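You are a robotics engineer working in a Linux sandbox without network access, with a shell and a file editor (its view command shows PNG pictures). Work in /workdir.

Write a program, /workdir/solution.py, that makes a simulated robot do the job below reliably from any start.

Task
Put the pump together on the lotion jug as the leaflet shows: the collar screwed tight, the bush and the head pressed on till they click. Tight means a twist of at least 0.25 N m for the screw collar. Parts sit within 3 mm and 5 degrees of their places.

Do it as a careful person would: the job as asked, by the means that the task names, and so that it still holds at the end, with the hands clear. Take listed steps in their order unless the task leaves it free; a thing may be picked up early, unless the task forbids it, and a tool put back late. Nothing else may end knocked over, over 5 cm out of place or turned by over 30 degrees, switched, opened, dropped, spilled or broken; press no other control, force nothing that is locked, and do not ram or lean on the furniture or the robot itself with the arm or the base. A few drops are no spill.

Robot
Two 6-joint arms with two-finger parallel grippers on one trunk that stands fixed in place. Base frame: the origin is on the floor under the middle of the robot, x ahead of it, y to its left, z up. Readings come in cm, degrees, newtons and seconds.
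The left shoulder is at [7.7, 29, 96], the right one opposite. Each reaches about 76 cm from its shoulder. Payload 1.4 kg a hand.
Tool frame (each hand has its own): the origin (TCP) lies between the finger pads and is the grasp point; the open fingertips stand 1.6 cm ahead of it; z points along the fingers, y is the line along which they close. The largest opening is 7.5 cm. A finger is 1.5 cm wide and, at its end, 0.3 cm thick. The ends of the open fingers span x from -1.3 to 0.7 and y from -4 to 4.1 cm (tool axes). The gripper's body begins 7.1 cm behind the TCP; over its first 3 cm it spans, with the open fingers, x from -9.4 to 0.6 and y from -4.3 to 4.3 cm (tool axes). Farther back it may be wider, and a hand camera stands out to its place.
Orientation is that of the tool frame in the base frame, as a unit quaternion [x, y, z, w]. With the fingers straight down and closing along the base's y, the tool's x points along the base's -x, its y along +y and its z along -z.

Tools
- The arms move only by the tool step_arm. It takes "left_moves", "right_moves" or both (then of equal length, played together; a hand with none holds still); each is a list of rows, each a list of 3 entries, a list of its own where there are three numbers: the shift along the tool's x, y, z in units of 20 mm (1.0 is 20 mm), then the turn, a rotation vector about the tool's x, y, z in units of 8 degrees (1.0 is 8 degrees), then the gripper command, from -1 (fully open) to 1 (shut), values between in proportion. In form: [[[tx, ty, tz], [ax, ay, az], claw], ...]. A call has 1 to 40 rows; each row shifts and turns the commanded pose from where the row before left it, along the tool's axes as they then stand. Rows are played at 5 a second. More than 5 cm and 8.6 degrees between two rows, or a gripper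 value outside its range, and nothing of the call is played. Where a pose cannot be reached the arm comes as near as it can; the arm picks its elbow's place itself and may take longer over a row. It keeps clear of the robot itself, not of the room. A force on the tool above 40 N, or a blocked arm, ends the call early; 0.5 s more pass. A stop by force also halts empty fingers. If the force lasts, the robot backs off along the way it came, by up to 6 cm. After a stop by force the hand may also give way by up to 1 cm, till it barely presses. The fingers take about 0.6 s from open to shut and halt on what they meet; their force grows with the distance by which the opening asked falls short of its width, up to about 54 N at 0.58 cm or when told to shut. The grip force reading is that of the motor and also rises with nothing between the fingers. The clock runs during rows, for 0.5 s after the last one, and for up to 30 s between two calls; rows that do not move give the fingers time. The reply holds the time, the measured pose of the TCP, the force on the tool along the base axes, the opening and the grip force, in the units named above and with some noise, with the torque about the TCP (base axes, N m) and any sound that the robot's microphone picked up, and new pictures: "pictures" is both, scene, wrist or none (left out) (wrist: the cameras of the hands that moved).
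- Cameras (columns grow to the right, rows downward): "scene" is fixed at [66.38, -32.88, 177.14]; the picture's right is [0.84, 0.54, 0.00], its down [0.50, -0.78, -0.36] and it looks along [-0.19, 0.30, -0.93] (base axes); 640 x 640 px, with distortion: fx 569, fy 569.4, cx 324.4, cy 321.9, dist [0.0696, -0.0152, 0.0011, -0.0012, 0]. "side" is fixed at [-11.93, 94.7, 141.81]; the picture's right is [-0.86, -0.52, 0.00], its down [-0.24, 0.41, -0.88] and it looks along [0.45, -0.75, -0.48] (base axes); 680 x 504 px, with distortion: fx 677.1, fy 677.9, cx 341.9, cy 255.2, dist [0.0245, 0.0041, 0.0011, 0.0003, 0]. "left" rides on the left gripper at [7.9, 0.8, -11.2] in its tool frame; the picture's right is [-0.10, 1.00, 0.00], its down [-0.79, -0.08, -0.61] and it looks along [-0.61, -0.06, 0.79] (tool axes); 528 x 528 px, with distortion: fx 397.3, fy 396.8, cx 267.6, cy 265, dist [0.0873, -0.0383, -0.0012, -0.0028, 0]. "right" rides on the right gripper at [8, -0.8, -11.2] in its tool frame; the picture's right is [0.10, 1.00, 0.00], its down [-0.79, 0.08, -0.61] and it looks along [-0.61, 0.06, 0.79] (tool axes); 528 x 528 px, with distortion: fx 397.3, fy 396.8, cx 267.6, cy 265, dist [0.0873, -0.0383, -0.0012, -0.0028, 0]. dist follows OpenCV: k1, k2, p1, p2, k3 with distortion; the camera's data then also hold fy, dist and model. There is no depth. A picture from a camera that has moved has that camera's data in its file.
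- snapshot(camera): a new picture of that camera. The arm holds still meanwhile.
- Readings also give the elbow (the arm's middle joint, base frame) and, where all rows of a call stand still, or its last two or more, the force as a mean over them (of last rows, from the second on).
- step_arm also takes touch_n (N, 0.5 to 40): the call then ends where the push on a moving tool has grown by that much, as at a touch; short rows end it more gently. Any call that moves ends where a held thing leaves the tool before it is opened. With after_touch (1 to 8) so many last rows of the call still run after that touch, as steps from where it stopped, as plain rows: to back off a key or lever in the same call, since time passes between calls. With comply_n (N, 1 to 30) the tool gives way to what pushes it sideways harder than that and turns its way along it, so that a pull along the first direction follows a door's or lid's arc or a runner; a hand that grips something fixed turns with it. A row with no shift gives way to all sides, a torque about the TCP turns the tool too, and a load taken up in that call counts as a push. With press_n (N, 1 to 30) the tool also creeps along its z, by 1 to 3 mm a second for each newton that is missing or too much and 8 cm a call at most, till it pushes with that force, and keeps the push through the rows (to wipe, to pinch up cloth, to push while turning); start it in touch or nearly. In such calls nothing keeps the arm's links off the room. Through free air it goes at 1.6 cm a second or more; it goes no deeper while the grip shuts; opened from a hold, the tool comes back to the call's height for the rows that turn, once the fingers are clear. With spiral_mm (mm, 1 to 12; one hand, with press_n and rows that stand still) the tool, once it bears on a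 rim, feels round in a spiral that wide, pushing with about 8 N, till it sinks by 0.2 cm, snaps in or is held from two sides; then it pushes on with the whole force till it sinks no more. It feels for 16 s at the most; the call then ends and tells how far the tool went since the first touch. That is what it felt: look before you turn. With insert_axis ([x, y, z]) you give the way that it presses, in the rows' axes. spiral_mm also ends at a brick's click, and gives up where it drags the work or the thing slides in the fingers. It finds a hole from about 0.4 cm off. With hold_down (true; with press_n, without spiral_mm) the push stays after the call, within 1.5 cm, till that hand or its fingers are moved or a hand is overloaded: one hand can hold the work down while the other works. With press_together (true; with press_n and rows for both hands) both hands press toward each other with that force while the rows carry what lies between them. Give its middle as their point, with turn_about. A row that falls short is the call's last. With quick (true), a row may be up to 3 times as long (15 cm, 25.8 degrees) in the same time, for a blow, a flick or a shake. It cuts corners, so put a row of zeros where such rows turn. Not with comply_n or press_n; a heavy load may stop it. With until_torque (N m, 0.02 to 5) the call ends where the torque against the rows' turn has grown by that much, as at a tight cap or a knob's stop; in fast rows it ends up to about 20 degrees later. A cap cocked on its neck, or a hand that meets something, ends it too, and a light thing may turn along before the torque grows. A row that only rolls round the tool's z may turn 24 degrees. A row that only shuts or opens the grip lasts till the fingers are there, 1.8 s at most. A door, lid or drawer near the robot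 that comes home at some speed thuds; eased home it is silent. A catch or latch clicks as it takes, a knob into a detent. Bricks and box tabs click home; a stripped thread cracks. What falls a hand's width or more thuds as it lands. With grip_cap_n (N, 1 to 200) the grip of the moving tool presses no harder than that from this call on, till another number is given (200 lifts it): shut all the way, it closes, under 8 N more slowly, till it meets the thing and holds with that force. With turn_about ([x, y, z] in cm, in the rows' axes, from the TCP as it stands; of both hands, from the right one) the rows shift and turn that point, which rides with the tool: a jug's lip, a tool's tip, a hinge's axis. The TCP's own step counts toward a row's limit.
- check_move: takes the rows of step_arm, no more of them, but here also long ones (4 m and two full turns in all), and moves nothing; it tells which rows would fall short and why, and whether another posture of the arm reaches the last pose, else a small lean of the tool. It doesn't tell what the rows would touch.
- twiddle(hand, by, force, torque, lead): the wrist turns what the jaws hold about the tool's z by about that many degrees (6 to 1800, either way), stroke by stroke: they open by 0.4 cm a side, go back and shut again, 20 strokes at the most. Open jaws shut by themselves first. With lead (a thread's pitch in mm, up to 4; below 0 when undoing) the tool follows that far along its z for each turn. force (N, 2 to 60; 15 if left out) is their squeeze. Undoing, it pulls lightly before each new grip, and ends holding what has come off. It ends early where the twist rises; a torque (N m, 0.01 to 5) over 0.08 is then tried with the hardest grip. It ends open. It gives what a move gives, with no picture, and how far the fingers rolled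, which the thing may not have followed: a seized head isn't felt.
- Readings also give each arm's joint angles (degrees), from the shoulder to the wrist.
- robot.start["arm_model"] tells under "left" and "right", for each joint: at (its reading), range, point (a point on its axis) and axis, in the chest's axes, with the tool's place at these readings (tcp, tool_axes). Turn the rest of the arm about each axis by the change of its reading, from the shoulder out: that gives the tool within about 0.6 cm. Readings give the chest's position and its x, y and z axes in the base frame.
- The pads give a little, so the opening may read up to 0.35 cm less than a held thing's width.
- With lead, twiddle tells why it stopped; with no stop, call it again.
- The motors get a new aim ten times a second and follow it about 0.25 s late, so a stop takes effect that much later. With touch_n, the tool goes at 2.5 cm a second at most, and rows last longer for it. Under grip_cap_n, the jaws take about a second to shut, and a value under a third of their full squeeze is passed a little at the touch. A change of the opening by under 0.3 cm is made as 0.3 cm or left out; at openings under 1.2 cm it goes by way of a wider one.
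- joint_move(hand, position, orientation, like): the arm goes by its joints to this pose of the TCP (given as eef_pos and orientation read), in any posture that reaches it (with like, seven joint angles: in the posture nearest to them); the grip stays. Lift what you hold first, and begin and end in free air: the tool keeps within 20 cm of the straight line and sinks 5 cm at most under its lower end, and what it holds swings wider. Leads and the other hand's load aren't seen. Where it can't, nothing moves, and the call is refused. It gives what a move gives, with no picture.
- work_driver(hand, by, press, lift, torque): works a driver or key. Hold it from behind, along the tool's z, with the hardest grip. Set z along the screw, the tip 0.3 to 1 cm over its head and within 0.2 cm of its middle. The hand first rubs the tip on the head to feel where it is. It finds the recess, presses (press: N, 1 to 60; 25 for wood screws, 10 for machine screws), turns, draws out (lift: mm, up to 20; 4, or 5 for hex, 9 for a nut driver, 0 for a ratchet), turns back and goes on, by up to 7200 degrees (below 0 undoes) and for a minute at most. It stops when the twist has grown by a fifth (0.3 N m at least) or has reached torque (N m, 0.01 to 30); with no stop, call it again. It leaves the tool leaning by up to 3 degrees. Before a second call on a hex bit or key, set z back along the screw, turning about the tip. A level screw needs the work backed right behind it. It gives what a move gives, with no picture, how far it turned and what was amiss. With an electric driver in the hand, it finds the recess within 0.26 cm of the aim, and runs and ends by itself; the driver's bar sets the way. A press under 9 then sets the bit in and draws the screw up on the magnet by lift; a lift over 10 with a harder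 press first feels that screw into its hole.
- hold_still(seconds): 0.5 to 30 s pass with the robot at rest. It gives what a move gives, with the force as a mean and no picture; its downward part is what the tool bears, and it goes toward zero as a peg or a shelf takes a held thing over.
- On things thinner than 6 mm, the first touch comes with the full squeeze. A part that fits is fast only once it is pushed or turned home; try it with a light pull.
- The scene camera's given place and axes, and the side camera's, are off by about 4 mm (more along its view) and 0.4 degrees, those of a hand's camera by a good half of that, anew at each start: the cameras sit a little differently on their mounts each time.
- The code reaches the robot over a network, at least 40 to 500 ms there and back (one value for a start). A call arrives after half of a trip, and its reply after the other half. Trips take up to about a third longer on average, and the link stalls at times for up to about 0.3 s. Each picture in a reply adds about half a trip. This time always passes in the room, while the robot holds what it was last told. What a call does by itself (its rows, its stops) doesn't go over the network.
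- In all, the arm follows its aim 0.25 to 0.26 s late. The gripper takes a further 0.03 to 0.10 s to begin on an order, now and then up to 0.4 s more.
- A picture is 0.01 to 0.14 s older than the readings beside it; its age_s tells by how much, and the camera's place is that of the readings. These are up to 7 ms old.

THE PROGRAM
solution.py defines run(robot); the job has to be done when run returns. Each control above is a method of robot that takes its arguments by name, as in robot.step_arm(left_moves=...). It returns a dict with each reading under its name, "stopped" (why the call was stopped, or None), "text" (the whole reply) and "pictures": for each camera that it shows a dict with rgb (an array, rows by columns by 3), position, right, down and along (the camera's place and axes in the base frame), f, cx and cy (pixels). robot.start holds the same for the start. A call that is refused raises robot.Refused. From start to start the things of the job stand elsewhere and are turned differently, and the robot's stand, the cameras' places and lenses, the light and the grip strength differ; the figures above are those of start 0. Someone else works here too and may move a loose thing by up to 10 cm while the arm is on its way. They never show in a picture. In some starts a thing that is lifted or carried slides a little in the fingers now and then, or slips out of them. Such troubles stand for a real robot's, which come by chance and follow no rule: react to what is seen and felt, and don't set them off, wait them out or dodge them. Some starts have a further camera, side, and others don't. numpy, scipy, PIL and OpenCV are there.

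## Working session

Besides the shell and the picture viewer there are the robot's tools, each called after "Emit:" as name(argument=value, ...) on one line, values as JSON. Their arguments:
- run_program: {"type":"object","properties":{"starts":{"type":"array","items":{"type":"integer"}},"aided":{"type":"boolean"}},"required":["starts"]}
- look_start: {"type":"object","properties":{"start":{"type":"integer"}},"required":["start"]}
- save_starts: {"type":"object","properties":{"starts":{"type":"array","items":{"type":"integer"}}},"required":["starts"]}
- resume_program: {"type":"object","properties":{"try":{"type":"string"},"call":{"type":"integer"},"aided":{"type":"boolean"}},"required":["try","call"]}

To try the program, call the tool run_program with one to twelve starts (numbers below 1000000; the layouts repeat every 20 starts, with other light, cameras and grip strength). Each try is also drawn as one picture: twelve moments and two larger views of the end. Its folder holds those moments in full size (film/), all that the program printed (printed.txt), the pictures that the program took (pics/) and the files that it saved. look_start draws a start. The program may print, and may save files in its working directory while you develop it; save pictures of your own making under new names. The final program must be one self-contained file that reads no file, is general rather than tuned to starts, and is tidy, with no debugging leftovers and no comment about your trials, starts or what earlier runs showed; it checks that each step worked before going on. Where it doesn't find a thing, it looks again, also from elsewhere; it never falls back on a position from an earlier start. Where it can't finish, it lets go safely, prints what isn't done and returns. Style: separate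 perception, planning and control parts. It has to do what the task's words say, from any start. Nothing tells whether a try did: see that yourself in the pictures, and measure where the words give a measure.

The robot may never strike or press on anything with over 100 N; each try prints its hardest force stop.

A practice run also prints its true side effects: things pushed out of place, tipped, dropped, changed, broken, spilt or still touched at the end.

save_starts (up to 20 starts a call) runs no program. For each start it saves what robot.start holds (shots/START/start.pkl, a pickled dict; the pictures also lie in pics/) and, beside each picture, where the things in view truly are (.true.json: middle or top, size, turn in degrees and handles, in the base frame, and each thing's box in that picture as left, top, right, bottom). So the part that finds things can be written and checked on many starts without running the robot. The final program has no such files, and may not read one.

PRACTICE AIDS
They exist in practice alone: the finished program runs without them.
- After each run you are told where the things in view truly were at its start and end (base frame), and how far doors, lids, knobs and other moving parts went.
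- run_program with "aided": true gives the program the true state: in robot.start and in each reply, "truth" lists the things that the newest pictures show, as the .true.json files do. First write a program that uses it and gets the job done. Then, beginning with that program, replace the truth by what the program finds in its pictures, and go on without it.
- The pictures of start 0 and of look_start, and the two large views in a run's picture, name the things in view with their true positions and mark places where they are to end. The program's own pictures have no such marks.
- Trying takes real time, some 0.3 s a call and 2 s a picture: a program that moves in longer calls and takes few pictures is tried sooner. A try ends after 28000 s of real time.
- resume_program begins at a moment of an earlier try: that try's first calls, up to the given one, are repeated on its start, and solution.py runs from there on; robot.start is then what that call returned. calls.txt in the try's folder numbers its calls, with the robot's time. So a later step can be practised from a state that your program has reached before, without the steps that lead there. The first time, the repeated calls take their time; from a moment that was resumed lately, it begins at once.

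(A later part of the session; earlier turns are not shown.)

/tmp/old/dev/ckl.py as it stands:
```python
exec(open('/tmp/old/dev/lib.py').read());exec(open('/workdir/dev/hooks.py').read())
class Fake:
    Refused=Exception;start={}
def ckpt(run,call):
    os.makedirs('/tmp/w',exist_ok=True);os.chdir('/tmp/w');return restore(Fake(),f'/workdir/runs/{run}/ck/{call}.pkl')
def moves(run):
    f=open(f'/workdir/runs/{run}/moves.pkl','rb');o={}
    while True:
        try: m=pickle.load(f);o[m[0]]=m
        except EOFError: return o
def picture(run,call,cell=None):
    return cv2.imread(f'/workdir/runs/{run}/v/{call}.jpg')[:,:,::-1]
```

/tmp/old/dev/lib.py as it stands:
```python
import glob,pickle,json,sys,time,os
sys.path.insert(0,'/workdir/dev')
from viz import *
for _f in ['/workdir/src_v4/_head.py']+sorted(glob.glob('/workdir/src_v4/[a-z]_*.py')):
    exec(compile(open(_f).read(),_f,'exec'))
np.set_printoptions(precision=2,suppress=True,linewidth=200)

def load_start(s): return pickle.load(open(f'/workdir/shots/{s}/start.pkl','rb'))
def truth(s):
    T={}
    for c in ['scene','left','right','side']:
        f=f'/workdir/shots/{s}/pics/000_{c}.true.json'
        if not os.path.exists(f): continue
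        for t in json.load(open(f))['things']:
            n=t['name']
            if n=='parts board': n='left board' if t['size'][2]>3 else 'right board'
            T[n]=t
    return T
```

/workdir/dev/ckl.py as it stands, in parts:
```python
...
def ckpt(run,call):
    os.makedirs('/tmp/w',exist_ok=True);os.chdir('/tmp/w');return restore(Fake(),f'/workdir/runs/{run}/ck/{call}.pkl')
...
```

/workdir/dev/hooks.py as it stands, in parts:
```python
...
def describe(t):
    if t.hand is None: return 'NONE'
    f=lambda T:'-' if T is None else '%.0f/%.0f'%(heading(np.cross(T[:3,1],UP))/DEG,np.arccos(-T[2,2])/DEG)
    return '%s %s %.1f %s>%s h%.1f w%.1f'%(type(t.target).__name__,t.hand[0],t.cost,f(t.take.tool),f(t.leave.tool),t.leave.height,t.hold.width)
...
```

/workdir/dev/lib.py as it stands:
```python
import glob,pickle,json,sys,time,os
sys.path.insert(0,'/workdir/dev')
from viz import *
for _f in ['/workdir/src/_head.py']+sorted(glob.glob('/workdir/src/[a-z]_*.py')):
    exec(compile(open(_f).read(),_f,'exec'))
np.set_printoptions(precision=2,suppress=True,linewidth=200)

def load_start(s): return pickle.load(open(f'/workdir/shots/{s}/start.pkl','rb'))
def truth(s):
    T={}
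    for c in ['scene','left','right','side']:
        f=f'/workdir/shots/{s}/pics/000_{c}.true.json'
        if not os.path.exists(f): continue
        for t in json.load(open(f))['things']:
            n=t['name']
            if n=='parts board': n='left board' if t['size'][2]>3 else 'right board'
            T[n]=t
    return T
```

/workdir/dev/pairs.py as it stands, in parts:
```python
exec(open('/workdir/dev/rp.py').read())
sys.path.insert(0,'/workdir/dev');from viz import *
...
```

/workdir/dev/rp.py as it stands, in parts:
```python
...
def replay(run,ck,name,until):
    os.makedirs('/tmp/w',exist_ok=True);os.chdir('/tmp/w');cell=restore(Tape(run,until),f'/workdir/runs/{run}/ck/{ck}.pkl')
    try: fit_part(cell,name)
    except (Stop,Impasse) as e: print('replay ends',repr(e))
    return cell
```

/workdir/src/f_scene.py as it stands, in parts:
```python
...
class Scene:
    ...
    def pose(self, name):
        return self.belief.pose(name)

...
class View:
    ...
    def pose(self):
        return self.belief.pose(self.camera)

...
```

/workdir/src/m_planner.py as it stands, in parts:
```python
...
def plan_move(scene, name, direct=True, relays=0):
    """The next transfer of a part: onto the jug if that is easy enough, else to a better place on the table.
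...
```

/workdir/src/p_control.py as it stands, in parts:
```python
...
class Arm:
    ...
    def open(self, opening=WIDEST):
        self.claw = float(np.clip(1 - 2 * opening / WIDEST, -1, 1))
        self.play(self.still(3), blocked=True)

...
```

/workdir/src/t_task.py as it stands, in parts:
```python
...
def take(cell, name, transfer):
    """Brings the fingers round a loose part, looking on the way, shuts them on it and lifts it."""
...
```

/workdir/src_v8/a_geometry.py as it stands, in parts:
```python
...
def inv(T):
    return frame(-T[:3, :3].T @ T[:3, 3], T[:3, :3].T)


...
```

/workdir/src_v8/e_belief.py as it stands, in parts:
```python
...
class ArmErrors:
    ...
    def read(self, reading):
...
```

```bash
cd /workdir && cat src/m_planner.py
```

```text
# ======================================================================================
# Planning: clearance, routes, grasps and viewpoints
# ======================================================================================

BITES = ((-0.2, 0.0), (-0.1, 0.45), (0.0, 0.85), (0.15, 1.15))       # x and z of the spot on the pads
BALL_BITES, WALL_BITES = BITES + ((0.35, 1.3),), BITES + ((0.27, 1.28), (0.4, 1.35))
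STEEPEST_CANT = 0.85            # sine of the angle by which one finger may be above the other
APPROACH = 5.0                  # how far back along the fingers a reach begins
CRUISE = 9.5                    # height over the table at which the hands travel, above any loose part
DEAREST, DETOUR = 9.0, 1.5      # the highest cost of a transfer, and the cost of laying a part down between two
DROPS = (0.0, 0.3, 0.6, 1.0)    # heights from which a part may be let go where the fingers stand out under it
LEVERS = np.array([55, 55, 45, 25, 20, 12])     # how far the hand may be from each joint


def thinned(points, spacing):
    return points[np.unique(np.round(points / spacing), axis=0, return_index=True)[1]]


def finger_points(shape):
    points = np.vstack([shape.corners, shape.edges[shape.creased, 0], shape.skin[:, 0]])
    near_tip = points[:, 2] > -1.5
    inner_face = shape.skin[(np.abs(shape.skin[:, 0, 1]) < 0.25) & (shape.skin[:, 0, 2] <= -1.5), 0]
    return np.vstack([shape.corners, thinned(points[near_tip], 0.45), thinned(points[~near_tip], 1.2),
                      thinned(inner_face, 0.7)])


FINGER_POINTS = [finger_points(finger(side, FINGERTIP)) for side in SIDES]
PALM_POINTS = thinned(np.vstack([PALM.edges[:, 0], PALM.skin[:, 0]]), 2.0)
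CAMERA_POINTS = np.vstack([CAMERA_BODY.corners, CAMERA_BODY.edges[:, 0]])
PAD_CORNERS = np.array([(0.67, 0, FINGERTIP), (-0.41, 0, FINGERTIP), (-1.55, 0, 0.3), (-6.8, 0, -6.1)])
BODY_CORNERS = np.array([(x, y * side, z) for x, y, z in ((9.6, 0.8, -11.2), (-9.5, 5.6, -4.8)) for side in SIDES])


def pad_points(opening):
    return np.vstack([points + [0, side * opening / 2, 0] for points, side in zip(FINGER_POINTS, SIDES)])


def bulk(scene, hand, q, opening):
    """Balls, as rows of x, y, z and radius, that cover an arm as the robot does in keeping its arms apart."""
    tool, joints, _ = scene.arms[hand].chain.links(q)
    limbs = [(*point, 6.0) for a, b in zip(joints[1:3], joints[2:4]) for point in np.linspace(a, b, 5)[1:]]
    half = opening / 2
    balls = np.array([(-0.3, half, 0, 1.6), (-2, half + 0.5, -3.2, 2.8), (-4.4, 2, -8, 5.8)])
    balls = np.vstack([balls, balls * [1, -1, 1, 1], (-4.4, 0, -14, 5), (*scene.mounts[hand][:3, 3], 3.5)])
    balls[:, :3] = apply(tool, balls[:, :3])
    return np.vstack([limbs, (*joints[4], 6.5), balls])


class Room:
    """What one hand has to keep clear of: the things, and the other arm as it is or as it is going to be."""

    def __init__(self, scene, hand, without=(), other_bulk=None):
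        self.scene, self.hand, self.other_bulk = scene, hand, other_bulk
        if other_bulk is None:
            self.other_bulk = bulk(scene, other(hand), scene.arms[other(hand)].q, scene.openings[other(hand)])
        self.solids = [(solid, inv(pose), apply(pose, solid.centre))
                       for shape, pose in scene.solids([*without, scene.held_by(hand)]) for solid in shape.solids]
        self.body = np.vstack([PALM_POINTS, apply(scene.mounts[hand], CAMERA_POINTS)])

    def arm_gap(self, q):
        mine, others = bulk(self.scene, self.hand, q, self.scene.openings[self.hand]), self.other_bulk
        return float((np.linalg.norm(mine[:, None, :3] - others[:, :3], axis=2) - mine[:, 3:] - others[:, 3]).min())

    def distance(self, points, enough=3.0):
        nearest = min(enough, points[:, 2].min() - TABLE)
        low, high = points.min(0), points.max(0)
        for solid, back, centre in self.solids:
            if np.linalg.norm(centre - np.clip(centre, low, high)) < solid.radius + nearest:
                near = points[np.sum((points - centre) ** 2, 1) < (solid.radius + max(nearest, 0)) ** 2]
                if len(near):
                    nearest = min(nearest, solid.distance(apply(back, near)).min())
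        return float(nearest)

    def clearance(self, tools, opening, load=np.zeros((0, 3)), enough=3.0):
        """The least gap around the hand, and what it carries, at these poses of the tool."""
        front = np.vstack([pad_points(opening), load])
        for tool in np.reshape(tools, (-1, 4, 4)):
            enough = self.distance(apply(tool, front), enough)
            enough = self.distance(apply(tool, self.body), enough + 0.3) - 0.3
        return enough


def plan_route(scene, hand, goal):
    """Joint waypoints to the goal: straight if that is free, else with the arm lifted between."""
    arm, room, held = scene.arms[hand], Room(scene, hand), scene.held_by(hand)
    load = apply(scene.belief.poses[held], thinned(SHAPES[held].skin[:, 0], 0.9)) if held else np.zeros((0, 3))

    @cache
    def waypoint(end, lift):
        q = (arm.q, goal)[end] + np.array([0, -1, 0, 0.7, 0, 0]) * lift * DEG
        return np.clip(q, arm.chain.limits[0] + 2 * DEG, arm.chain.limits[1] - 2 * DEG) if lift else q

    @cache
    def free(a, b):
        """The least gap on a straight way, which is looked at the more closely the tighter it gets."""
        start, end, share, least = waypoint(*a), waypoint(*b), 0.0, np.inf
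        length = np.abs(end - start) @ LEVERS + 1e-6
        while True:
            q = start + min(share, 1) * (end - start)
            tool = arm.pose_at(q)
            height = apply(tool, np.vstack([load, FINGERTIP * UP]))[:, 2].min() - TABLE
            clearance = min(room.clearance(tool, scene.openings[hand], load), room.arm_gap(q))
            least = min(least, clearance, 2.0 + 0.25 * (height - CRUISE) if a[0] != b[0] else np.inf)
            if share >= 1:
                return least
            share += 1.5 * max(clearance, 0.8) / length

    ends = [free((end, 0), (end, 0)) for end in (0, 1)]
    best = (-np.inf, None)
    for first, last in sorted(product((0, 5, 11, 19, 30), repeat=2), key=lambda lifts: sum(lifts) + max(lifts)):
        stops = [(0, 0), (0, first), (1, last), (1, 0)]
        wanted = [0.7 * ends[0], min(2.0, 0.7 * ends[0] + first, 0.7 * ends[1] + last), 0.7 * ends[1]]
        spare = min(free(a, b) - min(want, want / 0.7) for a, b, want in zip(stops, stops[1:], wanted))
        if spare > best[0]:
            best = (spare, [waypoint(*stop) for stop in dict.fromkeys(stops)][1:])
        if spare > -0.02:
            break
    return best[1]


@dataclass
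class Hold:
    """A way to hold a part: the tool in the part's frame, short of the part's own symmetry."""
    tool: np.ndarray
    width: float
    cost: float
    makeshift: bool = False


@cache
def holds(name):
    part, found = PARTS[name], []
    if part.form == "ball":
        return [Hold(frame([-x, 0, -z]), part.grips[0][1], 0.1 * z + 4 * max(x - 0.15, 0)) for x, z in BALL_BITES]
    arounds = range(-180, 180, 15) if part.form == "keyed" else [0]
    bites, slack = (WALL_BITES, 0.55) if part.wall else (BITES, 0.3)
    options = product(enumerate(part.grips), arounds, range(-150, 151, 10), bites, {part.wall, -part.wall})
    for (rank, (height, width)), around, lean, (x, z), y in options:
        tool = frame([0, 0, height]) @ pointing(around * DEG, lean * DEG) @ frame([-x, y, -z])
        risk = max(min(abs(around), 180 - abs(around)) - part.sway, 0) / 15
        if (risk <= 1 and part.shape.distance(apply(tool, pad_points(width + slack))).min() > 0.06
                and PALM.distance(apply(inv(tool), part.shape.corners)).min() > 0.3):
            cost = 0.4 * rank + 0.4 * z + 3.5 * max(x - 0.15, 0) + 0.3 * abs(np.sin(around * DEG)) + 1.2 * risk
            found.append(Hold(tool, width, cost))
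    for side, around in product(SIDES, range(10)) if part.flange else ():
        height, radius, thickness = part.flange
        tool = spin(around * DEG) @ frame([0, 0, height]) @ spin(side * np.pi / 2, (1, 0, 0))
        found.append(Hold(backed(tool, FINGERTIP + radius), thickness, 1.8))
    return found


def makeshift_holds(name, pose):
    """Holds round the middle of a part from all sides.

    The wider a hold, the more the part has to turn in settling; the shallower, the sooner it is squeezed out.
    """
    shape, found = SHAPES[name], []
    for azimuth, lean, x, z in product(range(0, 360, 15), range(-50, 61, 10), (-0.2, 0.2, 0.6), (0, 0.4, 0.8, 1.15)):
        tool = frame(shape.centre, pose[:3, :3].T) @ pointing(azimuth * DEG, lean * DEG) @ frame([-x, 0, -z])
        across = apply(inv(tool), shape.corners)[:, 1]
        if (width := np.ptp(across)) < WIDEST - 1.5:
            found.append((tool @ frame([0, across.min() + width / 2, 0]), width, 1.0 + 2.5 * z ** 2 + x ** 2))
    narrowest = min(width for _, width, _ in found)
    return [Hold(tool, width, cost + 3 * min(width - narrowest, 1.5), makeshift=True) for tool, width, cost in found]


@cache
def symmetries(name):
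    """The changes of a part's frame that leave it the same."""
    part, azimuths = PARTS[name], np.arange(0, 360, 10) * DEG
    if part.form == "ball":
        return np.array([spin(azimuth) @ spin(cant * DEG, (1, 0, 0)) @ pointing(0, lean * DEG)
                         for azimuth, cant, lean in product(azimuths, (0, 18, -18, 30, -30), range(0, 61, 10))])
    same = [spin(azimuth) for azimuth in azimuths] if part.form == "round" else [np.eye(4)]
    return np.array(same + [FLIP @ T for T in same if part.reversible])


def like(name, pose, reference):
    """Of the poses that leave a part the same, the one nearest to the reference."""
    part = PARTS[name]
    if part.form == "ball":
        return frame(pose[:3, 3], reference[:3, :3])
    if part.reversible and pose[:3, 2] @ reference[:3, 2] < 0:
        pose = pose @ FLIP
    if part.form == "round":
        return frame(pose[:3, 3], rot_between(reference[:3, 2], pose[:3, 2]) @ reference[:3, :3])
    return pose


def difference(name, pose, reference):
    """How far a part is from a reference pose, in cm and in degrees."""
    step = gap(like(name, pose, reference), reference)
    return size(step[:3]), size(step[3:]) / DEG


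def lifted(tools, height):
    return frame([0, 0, height]) @ tools


def backed(tools, distance):
    return tools @ frame([0, 0, -distance])


def lowest(name, pose):
    return apply(pose, SHAPES[name].corners)[:, 2].min()


def posture_cost(arm, tools, others):
    """How awkward the tool's poses are for the arm, given the other poses that go with each."""
    q, room = arm.solve(tools)
    for poses in others:
        room = np.minimum(room, arm.solve(poses)[1])
    cost = sum(weight * np.maximum(1 - room / (ample * DEG), 0) ** 2 for weight, ample in ((1.4, 14), (0.8, 30)))
    cost += 0.15 * q[..., 5] ** 2 + 0.5 * (q[..., 4] - np.pi / 2) ** 2 + 8.0 * tools[..., 2, 1] ** 2
    return np.where((room > 1.5 * DEG) & (np.abs(tools[..., 2, 1]) < STEEPEST_CANT), cost, np.inf)


def mishap_cost(scene, hand, tools):
    """The cost of trying much the same poses as have gone wrong before."""
    cost = np.zeros(len(tools))
    for failed in (tool for each, tool in scene.mishaps if each == hand):
        nearby = np.linalg.norm(tools[:, :3, 3] - failed[:3, 3], axis=1) < 5
        cost += nearby * (0.2 + 0.7 * np.exp(-2 * np.sum((tools - failed)[:, :3, :3] ** 2, (1, 2))))
    return cost


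def tightness_cost(clearance, wanted):
    return 1.5 * max(1 - clearance / wanted, 0) ** 2 + 12 * max(0.08 - clearance, 0)


@dataclass
class Stance:
    """Where the tool is as the fingers shut or open, and how wide they are to be when open."""
    tool: np.ndarray
    opening: float
    cost: float
    height: float = 0.0


class Site:
    """A place where a hand is to take or leave a part. Each hold has a rough cost there, until it is rated closely."""

    def __init__(self, scene, hand, name, pose, ways, heights=(0.0,)):
        self.scene, self.hand, self.name, self.pose, self.holds, self.heights = scene, hand, name, pose, ways, heights
        self.frames = (frame(pose[:3, 3]) if PARTS[name].form == "ball" else pose) @ symmetries(name)
        tools = self.frames[None] @ np.array([hold.tool for hold in ways])[:, None]
        likely = (tools[..., 2, 2] < 0.15) & (np.abs(tools[..., 2, 1]) < STEEPEST_CANT) & self.off_floor(tools)
        self.rough, tools = np.full(likely.shape, np.inf), tools[likely]
        self.rough[likely] = self.rate_roughly(scene.arms[hand], tools) + mishap_cost(scene, hand, tools)
        self.costs, self.stances = self.rough.min(1), {}

    @cached_property
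    def room(self):
        return Room(self.scene, self.hand, [self.name])

    def off_floor(self, tools):
        """Which of the poses keep the hand from digging into what is under the part."""
        rows, widths = tools[..., 2, :], np.array([[hold.width] for hold in self.holds])
        depth = [np.min(rows @ np.c_[corners, np.ones(len(corners))].T, -1) for corners in (PAD_CORNERS, BODY_CORNERS)]
        fingers = depth[0] - np.abs(rows[..., 1]) * (widths / 2 + 0.4)
        return np.minimum(fingers + 0.3 - self.scene.support(self.pose[:3, 3]), depth[1] - TABLE) > -self.heights[-1]

    def rate(self, index):
        """Finds the best stance for a hold."""
        best = Stance(None, 0, np.inf)
        for k in np.argsort(self.rough[index]):
            if self.rough[index, k] >= best.cost:
                break
            stance = self.rate_closely(self.frames[k] @ self.holds[index].tool, self.holds[index])
            stance.cost += self.rough[index, k]
            best = min(best, stance, key=lambda each: each.cost)
        self.stances[index], self.costs[index] = best, best.cost


class OnTable(Site):
    def rate_roughly(self, arm, tools):
        return posture_cost(arm, tools, [lifted(tools, 2.5), backed(tools, APPROACH)]) + 1.2 * (1 + tools[:, 2, 2])

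    def rate_closely(self, tool, hold):
        stances = []
        for height, (slack, cost) in product(self.heights, ((1.5, 0.0), (0.8, 0.5))):
            pose, opening = lifted(tool, height), min(hold.width + slack, WIDEST)
            clearance = self.room.clearance([pose, backed(pose, 1.5), backed(pose, APPROACH)], opening, enough=0.5)
            clearance = min(clearance, self.room.clearance(pose, hold.width, enough=0.5))
            cost += 3 * height + tightness_cost(clearance, 0.45) + 4 * np.clip(0.22 - clearance, 0, 0.12)
            stances.append(Stance(tool, opening, cost, height))
            if clearance > 0.25:
                break
        return min(stances, key=lambda stance: stance.cost)


class OnJug(Site):
    def __init__(self, scene, hand, name, ways):
        super().__init__(scene, hand, name, seat_pose(scene, name), ways, PARTS[name].let_go)

    def rate_roughly(self, arm, tools):
        low = lifted(tools, self.heights[0])
        high = entry_pose(self.scene, self.name, clear_height(self.scene, self.name)) @ inv(self.pose) @ tools
        cost = posture_cost(arm, low, [high, backed(low, APPROACH)])
        crossing = np.maximum(SIDES[HANDS.index(self.hand)] * tools[:, 1, 2], 0)
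        seen_end_on = unit(tools[:, :3, :3] @ self.scene.mounts[self.hand][:3, 3])[:, 2] > np.cos(29 * DEG)
        part, lean = PARTS[self.name], np.arccos(-tools[:, 2, 2])
        if part.form == "keyed":        # these need a push, and a level wrist gives way to that
            cost += 6 * np.maximum(lean - 50 * DEG, 0)
        return cost + 1.5 * (lean - 20 * DEG) ** 2 + 12 * crossing ** 2 + part.end_on * seen_end_on

    def rate_closely(self, tool, hold):
        stances, opening = [], min(hold.width + 1.0, WIDEST)
        for rank, height in enumerate(self.heights):
            pose = lifted(tool, height)
            clearance = min(self.room.clearance(pose, width, enough=0.3) for width in (hold.width, opening))
            stances.append(Stance(tool, opening, 0.25 * rank + tightness_cost(clearance, 0.25), height))
            if clearance > 0.2:
                break
        return min(stances, key=lambda stance: stance.cost)


class InHand:
    """Stands in for the site of a part that is held already."""

    def __init__(self, scene, hand, name):
        pose = scene.belief.poses[name]
        tool = frame(-pose[:3, 3]) if PARTS[name].form == "ball" else inv(pose)
        self.holds = [Hold(tool, scene.openings[hand] + 0.1, 0.0)]
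        self.costs, self.stances = np.zeros(1), {0: Stance(None, 0, 0.0)}


@dataclass
class Transfer:
    """A hand's way with a part from one site to the next. The cost is that of all the way to the jug."""
    hand: str = None
    hold: Hold = None
    take: Stance = None
    leave: Stance = None
    target: Site = None
    cost: float = np.inf


def likely_chain(legs):
    """The cost of the chain of transfers that seems cheapest, and for each leg its hand, hold, start and end."""
    onward = [(0.0, [])] * max(len(ends) for _, ends in legs[-1].values())
    for leg in reversed(legs):
        options = []
        for hand, (starts, ends) in leg.items():
            leaving = np.array([end.costs + cost for end, (cost, _) in zip(ends, onward)])
            holding = [hold.cost for hold in starts[0].holds]
            costs = np.array([start.costs for start in starts]) + leaving.min(0) + holding
            ways = costs.argmin(1)
            options.append([(costs[k, way], [(hand, way, starts[k], ends[end]), *onward[end][1]])
                            for k, (way, end) in enumerate(zip(ways, leaving[:, ways].argmin(0)))])
        onward = [min(each, key=lambda option: option[0]) for each in zip(*options)]
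    return onward[0]


def plan_chain(legs, detour, limit):
    """The first transfer of the cheapest chain, if that costs less than the limit.

    Each leg gives, for each hand that may do it, the sites where it may start and those where it may end.
    """
    while True:
        cost, chain = likely_chain(legs)
        cost += detour * (len(legs) - 1)
        if cost >= limit:
            return Transfer()
        unrated = [(site, way) for _, way, *sites in chain for site in sites if way not in site.stances]
        if not unrated:
            hand, way, start, end = chain[0]
            return Transfer(hand, start.holds[way], start.stances[way], end.stances[way], end, cost)
        for site, way in unrated:
            site.rate(way)


def cheapest(options):
    return min(options, key=lambda option: option.cost)


def top_of(scene, name):
    return apply(scene.pose(name), [0, 0, SHAPES[name].corners[:, 2].max()])


def mouth(scene, name):
    """The middle of the top of the thing that centres a part."""
    return top_of(scene, PARTS[name].onto)


def seat_pose(scene, name):
    """Where a part is to end: upright over the neck, its front toward the label."""
    pose = scene.pose("jug") @ frame([0, 0, PARTS[name].seat]) @ spin(np.pi)
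    pose[:2, 3] = mouth(scene, name)[:2]
    return pose


def entry_pose(scene, name, height):
    """Where a part is to be on its way down: over its seat, and in line with the stem if that has come to lean."""
    pose, middle, onto = lifted(seat_pose(scene, name), height), mouth(scene, name), scene.pose(PARTS[name].onto)
    return frame(middle, rot_between(UP, onto[:3, 2])) @ frame(-middle) @ pose if tilt(onto) > 3.5 * DEG else pose


def height_over_seat(scene, name):
    return scene.pose(name)[2, 3] - seat_pose(scene, name)[2, 3]


def miss(scene, name):
    """The level shift that brings a part's axis into the middle of the mouth that it has to pass."""
    pose, middle = like(name, scene.pose(name), np.eye(4)), mouth(scene, name)
    return middle - pose[:3, 3] - pose[:3, 2] * (middle[2] - pose[2, 3]) / pose[2, 2]


def clear_height(scene, name):
    """How high over its seat a part has to be, to pass over all that is fitted."""
    top = max(apply(scene.pose(each), SHAPES[each].corners)[:, 2].max() for each in scene.assembly() if each != name)
    return max(top - lowest(name, seat_pose(scene, name)) + 1.5, PARTS[name].let_go[-1] + 1.0)


def free_spots(scene, name):
    """For each hand, a level spot with room all round and within easy reach."""
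    grid = table_grid((scene.front_edge() + 9, 62), (-46, 46), 1.0).reshape(-1, 3)
    grid[:, 2] = scene.support(grid)
    room = np.full(len(grid), SHAPES[name].radius + 3.5)
    for thing in scene.things([name]):
        local = apply(inv(scene.pose(thing)), grid + [0, 0, 0.3])
        if thing in BOARDS:
            room = np.minimum(room, 2.0 + np.abs(np.abs(local[:, :2]).max(1) - 12.75))
        room = np.min([room] + [solid.distance(local) for solid in SHAPES[thing].solids[thing in BOARDS:]], axis=0)
    return [grid[np.argmax(room - 0.1 * np.linalg.norm(grid[:, :2] - [38, 20 * side], axis=1))] for side in SIDES]


def spare_places(scene, name):
    """The poses in which a part can be laid down for a while."""
    others, rails = scene.solids([name]), [apply(scene.pose(BOARDS[0]), RAILS)] * (name == "gasket")
    for spot, rest in product(free_spots(scene, name) + rails, list(resting_poses(name))):
        points = apply(frame(spot) @ rest, SHAPES[name].corners) + [0, 0, 0.35]
        steady = np.ptp(points[:, 2]) < 8
        if steady and all(shape.distance(apply(inv(place), points)).min() > 0.3 for shape, place in others):
            yield frame(spot) @ rest


def stood_at(name, pose, spot):
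    """A part turned as in the pose, with its origin over a spot and its lowest point at the spot's height."""
    pose = frame(spot, pose[:3, :3])
    return lifted(pose, spot[2] - lowest(name, pose))


def askew(name, place, pose):
    """A resting pose, tipped toward the way in which the part is turned now, no farther than it can rock back from."""
    turn = rot_vector(rot_between(pose[2, :3], place[2, :3]))
    tipped = place @ frame(R=rot(turn / max(1, size(turn) / (30 * DEG))))
    return stood_at(name, tipped, [*place[:2, 3], lowest(name, place)])


class Logistics:
    """The ways of a part to the jug: straight there, or by way of one or two places on the table."""

    def __init__(self, scene, name, detour):
        self.scene, self.name, self.detour = scene, name, detour

    def sources(self, ways):
        scene, name = self.scene, self.name
        if holder := scene.belief.parents[name]:
            return {holder: InHand(scene, holder, name)}
        return {hand: OnTable(scene, hand, name, scene.pose(name), ways) for hand in HANDS}

    def makeshift_sources(self):
        """As sources, with the likeliest makeshift holds."""
        pose, sources = self.scene.pose(self.name), {}
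        for hand, site in self.sources(makeshift_holds(self.name, pose)).items():
            order = np.argsort(site.costs + [hold.cost for hold in site.holds])
            likeliest = order[:np.clip(np.isfinite(site.costs).sum(), 1, 400)]
            sources[hand] = OnTable(self.scene, hand, self.name, pose, [site.holds[k] for k in likeliest])
        return sources

    @cached_property
    def places(self):
        return list(spare_places(self.scene, self.name))

    @cached_property
    def stops(self):
        scene, name = self.scene, self.name
        return {hand: [OnTable(scene, hand, name, pose, holds(name)) for pose in self.places] for hand in HANDS}

    def landings(self):
        """The places as they are, and for a part that is tilted or upside down, as it can be left to rock into them."""
        name, pose = self.name, self.scene.pose(self.name)
        yield self.places
        if PARTS[name].form == "keyed" and 6 * DEG < tilt(pose) < 33 * DEG:
            yield [place if tilt(place) > DEG else askew(name, place, pose) for place in self.places]
        elif PARTS[name].form == "keyed" and tilt(pose) > 150 * DEG:
            yield [askew(name, place, pose) for place in self.places]

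    def direct(self, sources, limit=DEAREST):
        leg = {hand: ([source], [OnJug(self.scene, hand, self.name, source.holds)]) for hand, source in sources.items()}
        return plan_chain([leg], self.detour, limit)

    def relay(self, sources, best):
        """A way by the table if there is one that is cheaper than the best so far, else that."""
        scene, name, stops = self.scene, self.name, self.stops
        between = {hand: (stops[hand], stops[hand]) for hand in HANDS}
        last = {hand: (stops[hand], [OnJug(scene, hand, name, holds(name))]) for hand in HANDS}
        for places in filter(None, self.landings()):
            first = {hand: ([source], [OnTable(scene, hand, name, pose, source.holds, DROPS) for pose in places])
                     for hand, source in sources.items()}
            for legs in ([first, last], [first, between, last]):
                limit = min(best.cost, len(legs) * (DEAREST + self.detour))
                best = cheapest([best, plan_chain(legs, self.detour, limit)])
        return best

    def anyhow(self, sources):
        """A way to put a held part down much as it hangs in the hand, to settle as it will."""
        (hand, source), scene, name, sites = *sources.items(), self.scene, self.name, []
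        for spot, lean in product(free_spots(scene, name), (0, 15, 30, 45)):
            tool = pointing(heading(spot - scene.arms[hand].chain.base), lean * DEG)
            pose = stood_at(name, tool @ scene.belief.poses[name], spot)
            sites.append(OnTable(scene, hand, name, pose, source.holds, DROPS))
        return plan_chain([{hand: ([source], sites)}], self.detour, np.inf)


def plan_move(scene, name, direct=True, relays=0):
    """The next transfer of a part: onto the jug if that is easy enough, else to a better place on the table.

    The more relays there have been, the less is a further one worth.
    """
    ways = Logistics(scene, name, DETOUR * (1 + relays))
    sources = ways.sources(holds(name))
    best = ways.direct(sources) if direct else Transfer()
    if best.cost > 4.0:
        best = ways.relay(sources, best)
    if not scene.is_loose(name):
        return best if best.hand else ways.anyhow(sources)
    if best.hand is None:
        best = ways.direct(sources, 2 * DEAREST)
    if PARTS[name].form != "ball" and (best.hand is None or best.take.cost > 6.0):
        best = ways.relay(ways.makeshift_sources(), best)
    return best


def plan_reach(scene, name, point, spot, opening, sweep=0.0):
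    """The hand, and the turn of its tool, that best brings a spot of the tool to a point over the jug.

    The tool has to be able to turn clockwise by the sweep from there.
    """
    best = (np.inf, None, None)
    for hand in HANDS:
        arm, room = scene.arms[hand], Room(scene, hand, [name])
        ahead = heading(point - arm.chain.base) + sweep / 2
        options = np.array(list(product(np.arange(-40, 41, 10), np.arange(10, 51, 5)))) * DEG
        tools = np.array([[frame(point) @ pointing(ahead + turn - part * sweep, lean) @ frame(-np.array(spot))
                           for part in (0, 0.5, 1)] for turn, lean in options])
        costs = posture_cost(arm, tools, [backed(tools, APPROACH)]).max(1) + 3 * options[:, 1] ** 2
        for index in np.argsort(costs):
            if costs[index] < best[0]:
                cost = costs[index] + tightness_cost(room.clearance(tools[index], opening, enough=0.6), 0.6)
                best = (cost, hand, tools[index, 0, :3, :3]) if cost < best[0] else best
    return best[1:]


def plan_view(scene, hand, point, distance, lean=25, swing=0, other_bulk=None):
    """Joint angles from which the hand's camera has the point in the free part of its picture.

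    The hand comes from its shoulder's side, swung round by so many degrees.
    """
    arm, room = scene.arms[hand], Room(scene, hand, other_bulk=other_bulk)
    azimuth = heading(point - arm.chain.base) + swing * DEG
    options = product(range(-90, 91, 10), range(-5, 61, 5), (1, 1.15, 1.35, 1.7, 2.2))
    options = np.array(list(options)) * [DEG, DEG, distance]
    spot = scene.mounts[hand][:3, :3] @ unit([0, -0.3, 1])
    tools = np.array([frame(point) @ pointing(azimuth + turn, slant) @ frame(-scene.mounts[hand][:3, 3] - far * spot)
                      for turn, slant, far in options])
    costs = (posture_cost(arm, tools, []) + 3 * options[:, 0] ** 2 + 3 * (options[:, 1] - lean * DEG) ** 2
             + 2 * (options[:, 2] / distance - 1))
    for index in np.argsort(costs)[:np.isfinite(costs).sum()]:
        q = arm.solve(tools[index])[0]
        if room.arm_gap(q) > 1.8 and room.clearance(tools[index], scene.openings[hand]) > 2.0:
            return q
    return None
```

```bash
cd /workdir && cat dev/ckl.py && export OMP_NUM_THREADS=1 && cat > /tmp/t6.py <<'E'
exec(open('/workdir/dev/ckl.py').read())
import resource
def rss(): return resource.getrusage(resource.RUSAGE_SELF).ru_maxrss/1024
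print('base',rss())
print(os.listdir('/workdir/runs/047_start368/ck'))
s=ckpt('047_start368',114).scene
t0=time.time();t=plan_move(s,'steel ball');print(describe(t),time.time()-t0,rss())
for run,ck in (('045_start351',426),('044_start331',418),('039_start291',417)):
    s=ckpt(run,ck).scene
    t0=time.time();t=plan_move(s,'clip');print(describe(t),t.hold.makeshift,(inv(t.take.tool)@s.pose('clip'))[:3,3],time.time()-t0,rss())
E
python /tmp/t6.py; cat runs/047_start368/log.txt | tail -30
```

```text
exec(open('/workdir/dev/lib.py').read());exec(open('/workdir/dev/hooks.py').read())
class Fake:
    Refused=Exception;start={}
def ckpt(run,call):
    os.makedirs('/tmp/w',exist_ok=True);os.chdir('/tmp/w');return restore(Fake(),f'/workdir/runs/{run}/ck/{call}.pkl')
def moves(run):
    f=open(f'/workdir/runs/{run}/moves.pkl','rb');o={}
    while True:
        try: m=pickle.load(f);o[m[0]]=m
        except EOFError: return o
def picture(run,call,cell=None):
    return cv2.imread(f'/workdir/runs/{run}/v/{call}.jpg')[:,:,::-1]
base 127.25
['66.pkl', '26.pkl', '38.pkl', '114.pkl', '85.pkl', '74.pkl', '54.pkl']
OnJug r 7.9 -10/50>30/30 h8.2 w1.4 1.2309730052947998 127.25
OnTable r 8.0 15/40>-44/41 h0.0 w3.5 True [ 0.55 -0.67  0.28] 4.5435590744018555 129.23828125
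OnTable r 8.5 -15/40>-43/42 h0.0 w3.8 True [ 0.33 -0.63  0.39] 5.37362003326416 129.73828125
OnTable r 8.8 15/40>-32/40 h0.0 w3.6 True [ 0.63 -0.57  0.15] 4.290805816650391 130.23828125
[77]   look left holder 0.59/2/229, left board 0.55/2/320, left board 0.61/0/320, jug 0.11/0/25, jug 0.93/1/27, barrel 0.78/10/320
[79]   look left holder? 0.42/5/158, left board 0.61/3/249, barrel 0.39/5/320, barrel 0.68/5/320
[81]   look left holder? 0.44/3/130, left board 0.55/2/178, left board 0.60/2/169, barrel 0.66/3/320
[82] grasp error [-0.04 -0.06  0.11  0.01 -0.03 -0.24]
[83] opening 3.09 3.20
[85]   look left holder? 0.42/4/200, left board 0.53/5/240, left board 0.53/4/239, jug? 1.00/5/10, barrel 0.68/4/273
[85] barrel OnJug l 2.3 ->-40/81 h4.0 w3.2
[85] CHECKPOINT before put_on barrel 85 real 241 cpu 40
[88]   look left leaflet 0.79/0/112, barrel 0.65/1/275
[89]   look right holder 0.97/1/66, left board 0.75/1/320, leaflet 0.80/1/125, jug 0.59/2/320, jug 0.60/1/320, gasket 0.88/2/265, barrel 0.72/1/320
[92]   look left leaflet 0.95/0/80, jug? 0.43/12/247, jug? 0.51/10/250, gasket 0.50/12/276, barrel 0.70/0/224
[93]   look right holder 0.97/0/66, left board 0.80/1/320, leaflet 0.80/1/124, jug 0.58/2/320, jug 0.58/1/320, gasket 0.80/1/214, barrel 0.73/7/320
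[93] miss [-0.27  0.12  0.  ] turn 0.19 height 0.12
[96]   look left leaflet 0.97/0/75, jug 0.49/9/245, jug 0.49/7/245, gasket 0.75/3/178, barrel 0.69/0/216
[97]   look right holder 0.97/0/66, left board 0.80/1/320, leaflet 0.80/1/124, jug 0.57/1/320, jug 0.58/0/320, gasket 0.81/1/203, barrel 0.76/4/320
[97] miss [-0.27  0.12  0.  ] turn 0.21 height -0.02
[100]   look left leaflet 0.99/1/74, jug? 0.47/3/225, jug? 0.47/1/253, gasket 0.58/3/249, barrel 0.70/0/221
[101]   look right holder 0.96/0/67, left board 0.80/1/320, leaflet 0.79/1/124, jug 0.56/1/320, jug 0.56/0/320, gasket 0.79/1/211, barrel 0.76/5/320
[101] miss [-0.1   0.01  0.  ] turn 0.48 height 0.08
[102] down 0 [-0.1   0.02  0.  ] 5.70 probe 4.90 lean 0.24
[104]   look left leaflet 0.94/1/95, jug 0.63/4/75, gasket 0.67/3/234, barrel 0.66/0/251
[105]   look right holder 0.97/0/66, left board 0.79/1/320, leaflet 0.80/1/124, jug 0.59/0/320, jug 0.59/0/320, gasket 0.80/19/244, barrel 0.73/1/320
[107] down 1 [ 0.09 -0.28  0.  ] 5.17 probe 4.90 lean 0.27
[109]   look left leaflet 0.99/0/68, jug! 0.28/2/320, jug! 0.33/3/320, gasket 0.73/5/175, barrel 0.71/0/138
[110] down at 3.98 for 4.00
[113]   look left leaflet 0.92/0/89, jug? 0.41/3/320, jug? 0.46/11/320, gasket 0.69/2/215
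[114]   look right holder 0.93/0/67, left board 0.77/0/320, leaflet 0.79/0/123, jug 0.58/1/320, jug 0.59/0/320, gasket! 0.33/2/266
[114]   on jug barrel True ['0.78/171 0.80/166 0.06/213 0.83/165 0.16/217 0.06/218 0.03/227 0.07/225 0.07/226', '0.89/273 0.90/274 0.20/288 0.90/276 0.26/279 0.20/286 0.12/296 0.11/301 0.12/305']
[114] rests barrel height -0.00 miss [-0.01 -0.06  0.  ] turn 0.19
[114] CHECKPOINT barrel 114 real 288 cpu 45
```

```bash
cd /workdir && export OMP_NUM_THREADS=1 && cat > /tmp/t7.py <<'E'
exec(open('/workdir/dev/rp.py').read())
cell=replay('047_start356',161,'piston',165)
E
rm -f /tmp/w/log.txt; time python /tmp/t7.py; cat /tmp/w/log.txt; grep -n -A45 'CHECKPOINT.* 161' runs/047_start356/log.txt
```

```text
piston: the piston has swivelled in the fingers
replay ends Stop(165)
[161] piston OnTable l 5.3 ->-94/26 h0.3 w1.8
[161] CHECKPOINT before set_down piston 161 real 1 cpu 2
[163]   look left holder 0.70/8/158, left board 0.76/16/320, right board? 0.83/0/55, jug? 0.68/0/25, piston? 0.11/1/250, piston? 0.29/14/270
[163] SETBACK piston the piston has swivelled in the fingers
135:[161] CHECKPOINT before set_down piston 161 real 493 cpu 65
136-[163]   look left holder 0.70/8/158, left board 0.76/16/320, right board? 0.83/0/55, jug? 0.68/0/25, piston? 0.11/1/250, piston? 0.29/14/270
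137-[165]   look left holder? 0.99/3/22, left board! 0.07/3/320, left board! 0.21/9/320, piston 0.72/4/254
138-[170]   look left holder? 0.54/0/41, left board 0.79/2/320, piston 0.81/0/282
139-[170] piston OnJug l 2.0 -94/34>-41/60 h0.2 w1.8
140-[170] CHECKPOINT before take piston 170 real 511 cpu 67
141-[173]   look left left board 0.76/3/320, piston 0.85/1/320
142-[175]   look left left board 0.74/1/320, piston 0.82/1/303
143-[177]   look left left board 0.72/2/320, piston 0.72/0/303
144-[178] grasp error [ 0.13 -0.27 -0.   -0.56 -0.21 -0.01]
145-[179] opening 1.73 1.80
146-[181]   look left left board 0.79/2/320, piston 0.76/1/284
147-[181] piston OnJug l 0.7 ->-41/59 h0.2 w1.8
148-[181] CHECKPOINT before put_on piston 181 real 521 cpu 67
149-[184]   look left right board 0.91/1/192, leaflet 0.79/4/144, barrel 0.80/0/289, piston 0.75/0/291
150-[185]   look right holder 0.96/1/47, left board 0.80/1/320, leaflet 0.75/1/184, jug 0.61/0/320, gasket? 0.91/2/97, barrel 0.78/1/275, piston 0.78/0/268
151-[188]   look left right board 0.91/1/191, leaflet 0.79/3/133, gasket? 0.83/0/54, barrel 0.79/1/320, piston 0.74/0/292
152-[189]   look right holder 0.95/0/47, left board 0.81/0/320, leaflet 0.75/1/184, jug 0.60/0/320, gasket? 0.92/2/98, barrel 0.81/1/238, piston 0.77/1/270
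153-[189] miss [-0.01  0.12  0.  ] turn 0.08 height 0.05
154-[192]   look left right board 0.90/1/195, leaflet 0.80/8/138, gasket? 0.84/2/86, barrel 0.76/2/320, piston 0.72/9/291
155-[193]   look right holder 0.94/0/46, left board 0.81/0/320, leaflet 0.75/1/185, jug 0.63/0/320, gasket? 0.90/2/99, barrel 0.80/0/227, piston 0.81/1/270
156-[193] miss [ 0.2  -0.07  0.  ] turn 0.89 height -0.18
157-[196]   look left right board 0.91/1/188, leaflet 0.79/2/132, gasket? 0.80/0/54, barrel 0.75/1/306, piston 0.74/0/292
158-[197]   look right holder 0.95/0/45, left board 0.77/0/320, leaflet 0.75/1/185, jug 0.63/0/320, gasket? 0.89/3/98, barrel 0.82/1/233, piston 0.71/0/270
159-[197] miss [0.03 0.02 0.  ] turn 0.10 height -0.03
160-[198] down 0 [0.25 0.05 0.  ] 1.02 probe 1.10 lean 0.17
161-[200]   look left right board 0.86/1/175, leaflet 0.70/2/136, jug? 0.46/1/281, jug? 0.46/0/273, gasket 0.74/4/169, barrel 0.75/2/320, piston 0.81/1/94, bush 0.61/0/48
162-[200] down at 0.30 for 0.20
163-[203]   look left right board 0.87/1/179, leaflet 0.84/7/136, jug? 0.42/1/226, jug? 0.54/12/219, gasket 0.80/0/145, barrel 0.73/0/320, bush 0.68/0/56
164-[204]   look right holder 0.95/0/44, left board 0.78/0/320, leaflet 0.74/0/185, jug 0.63/1/320, gasket? 0.95/0/84, barrel 0.77/1/274
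165-[204]   on jug piston True ['0.77/157 0.77/157', '0.87/138 0.86/138']
166-[204] rests piston height -0.01 miss [ 0.03 -0.05  0.  ] turn 0.87
167-[204] CHECKPOINT piston 204 real 556 cpu 70
168-[204] bush OnJug r 0.5 10/20>39/20 h0.7 w3.2
169-[204] CHECKPOINT before take bush 204 real 556 cpu 71
170-[208]   look right holder 0.82/5/141, right board 0.92/1/132, leaflet 0.94/8/51, jug 0.84/0/53, bush 0.80/5/320, head 0.87/4/148
171-[210]   look right holder 0.85/2/123, right board 0.87/1/117, leaflet? 0.01/0/34, jug 0.97/1/19, bush 0.81/5/320, head 0.80/2/86
172-[212]   look right holder 0.89/0/104, right board 0.91/5/108, bush 0.87/1/320, head 0.76/0/74
173-[212] grasp error [-0.14 -0.06 -0.02 -0.2   0.04 -0.09]
174-[213] opening 3.09 3.20
175-[215]   look right holder 0.78/2/111, right board 0.86/1/103, leaflet? 0.04/0/23, bush 0.85/2/320, head 0.80/1/88
176-[215] bush OnJug r 0.1 ->39/20 h0.7 w3.2
177-[215] CHECKPOINT before put_on bush 215 real 568 cpu 71
178-[218]   look right holder? 0.87/0/13, left board 0.83/1/320, leaflet 0.99/10/57, jug 0.83/6/296, gasket? 0.84/1/78, barrel 0.82/3/320, piston 0.73/2/212, bush 0.90/0/320
179-[219]   look left right board 0.85/1/320, leaflet 0.78/1/174, jug 0.67/2/312, gasket? 0.85/0/85, barrel 0.83/1/299, piston 0.70/0/135, bush 0.80/0/145
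180-[222]   look right holder 0.93/3/32, left board 0.82/3/320, leaflet 1.00/5/53, jug 0.78/2/320, gasket 0.85/1/102, barrel 0.87/1/270, piston 0.72/1/119, bush 0.88/0/320
real	0m2.915s
user	0m2.869s
sys	0m0.060s
```

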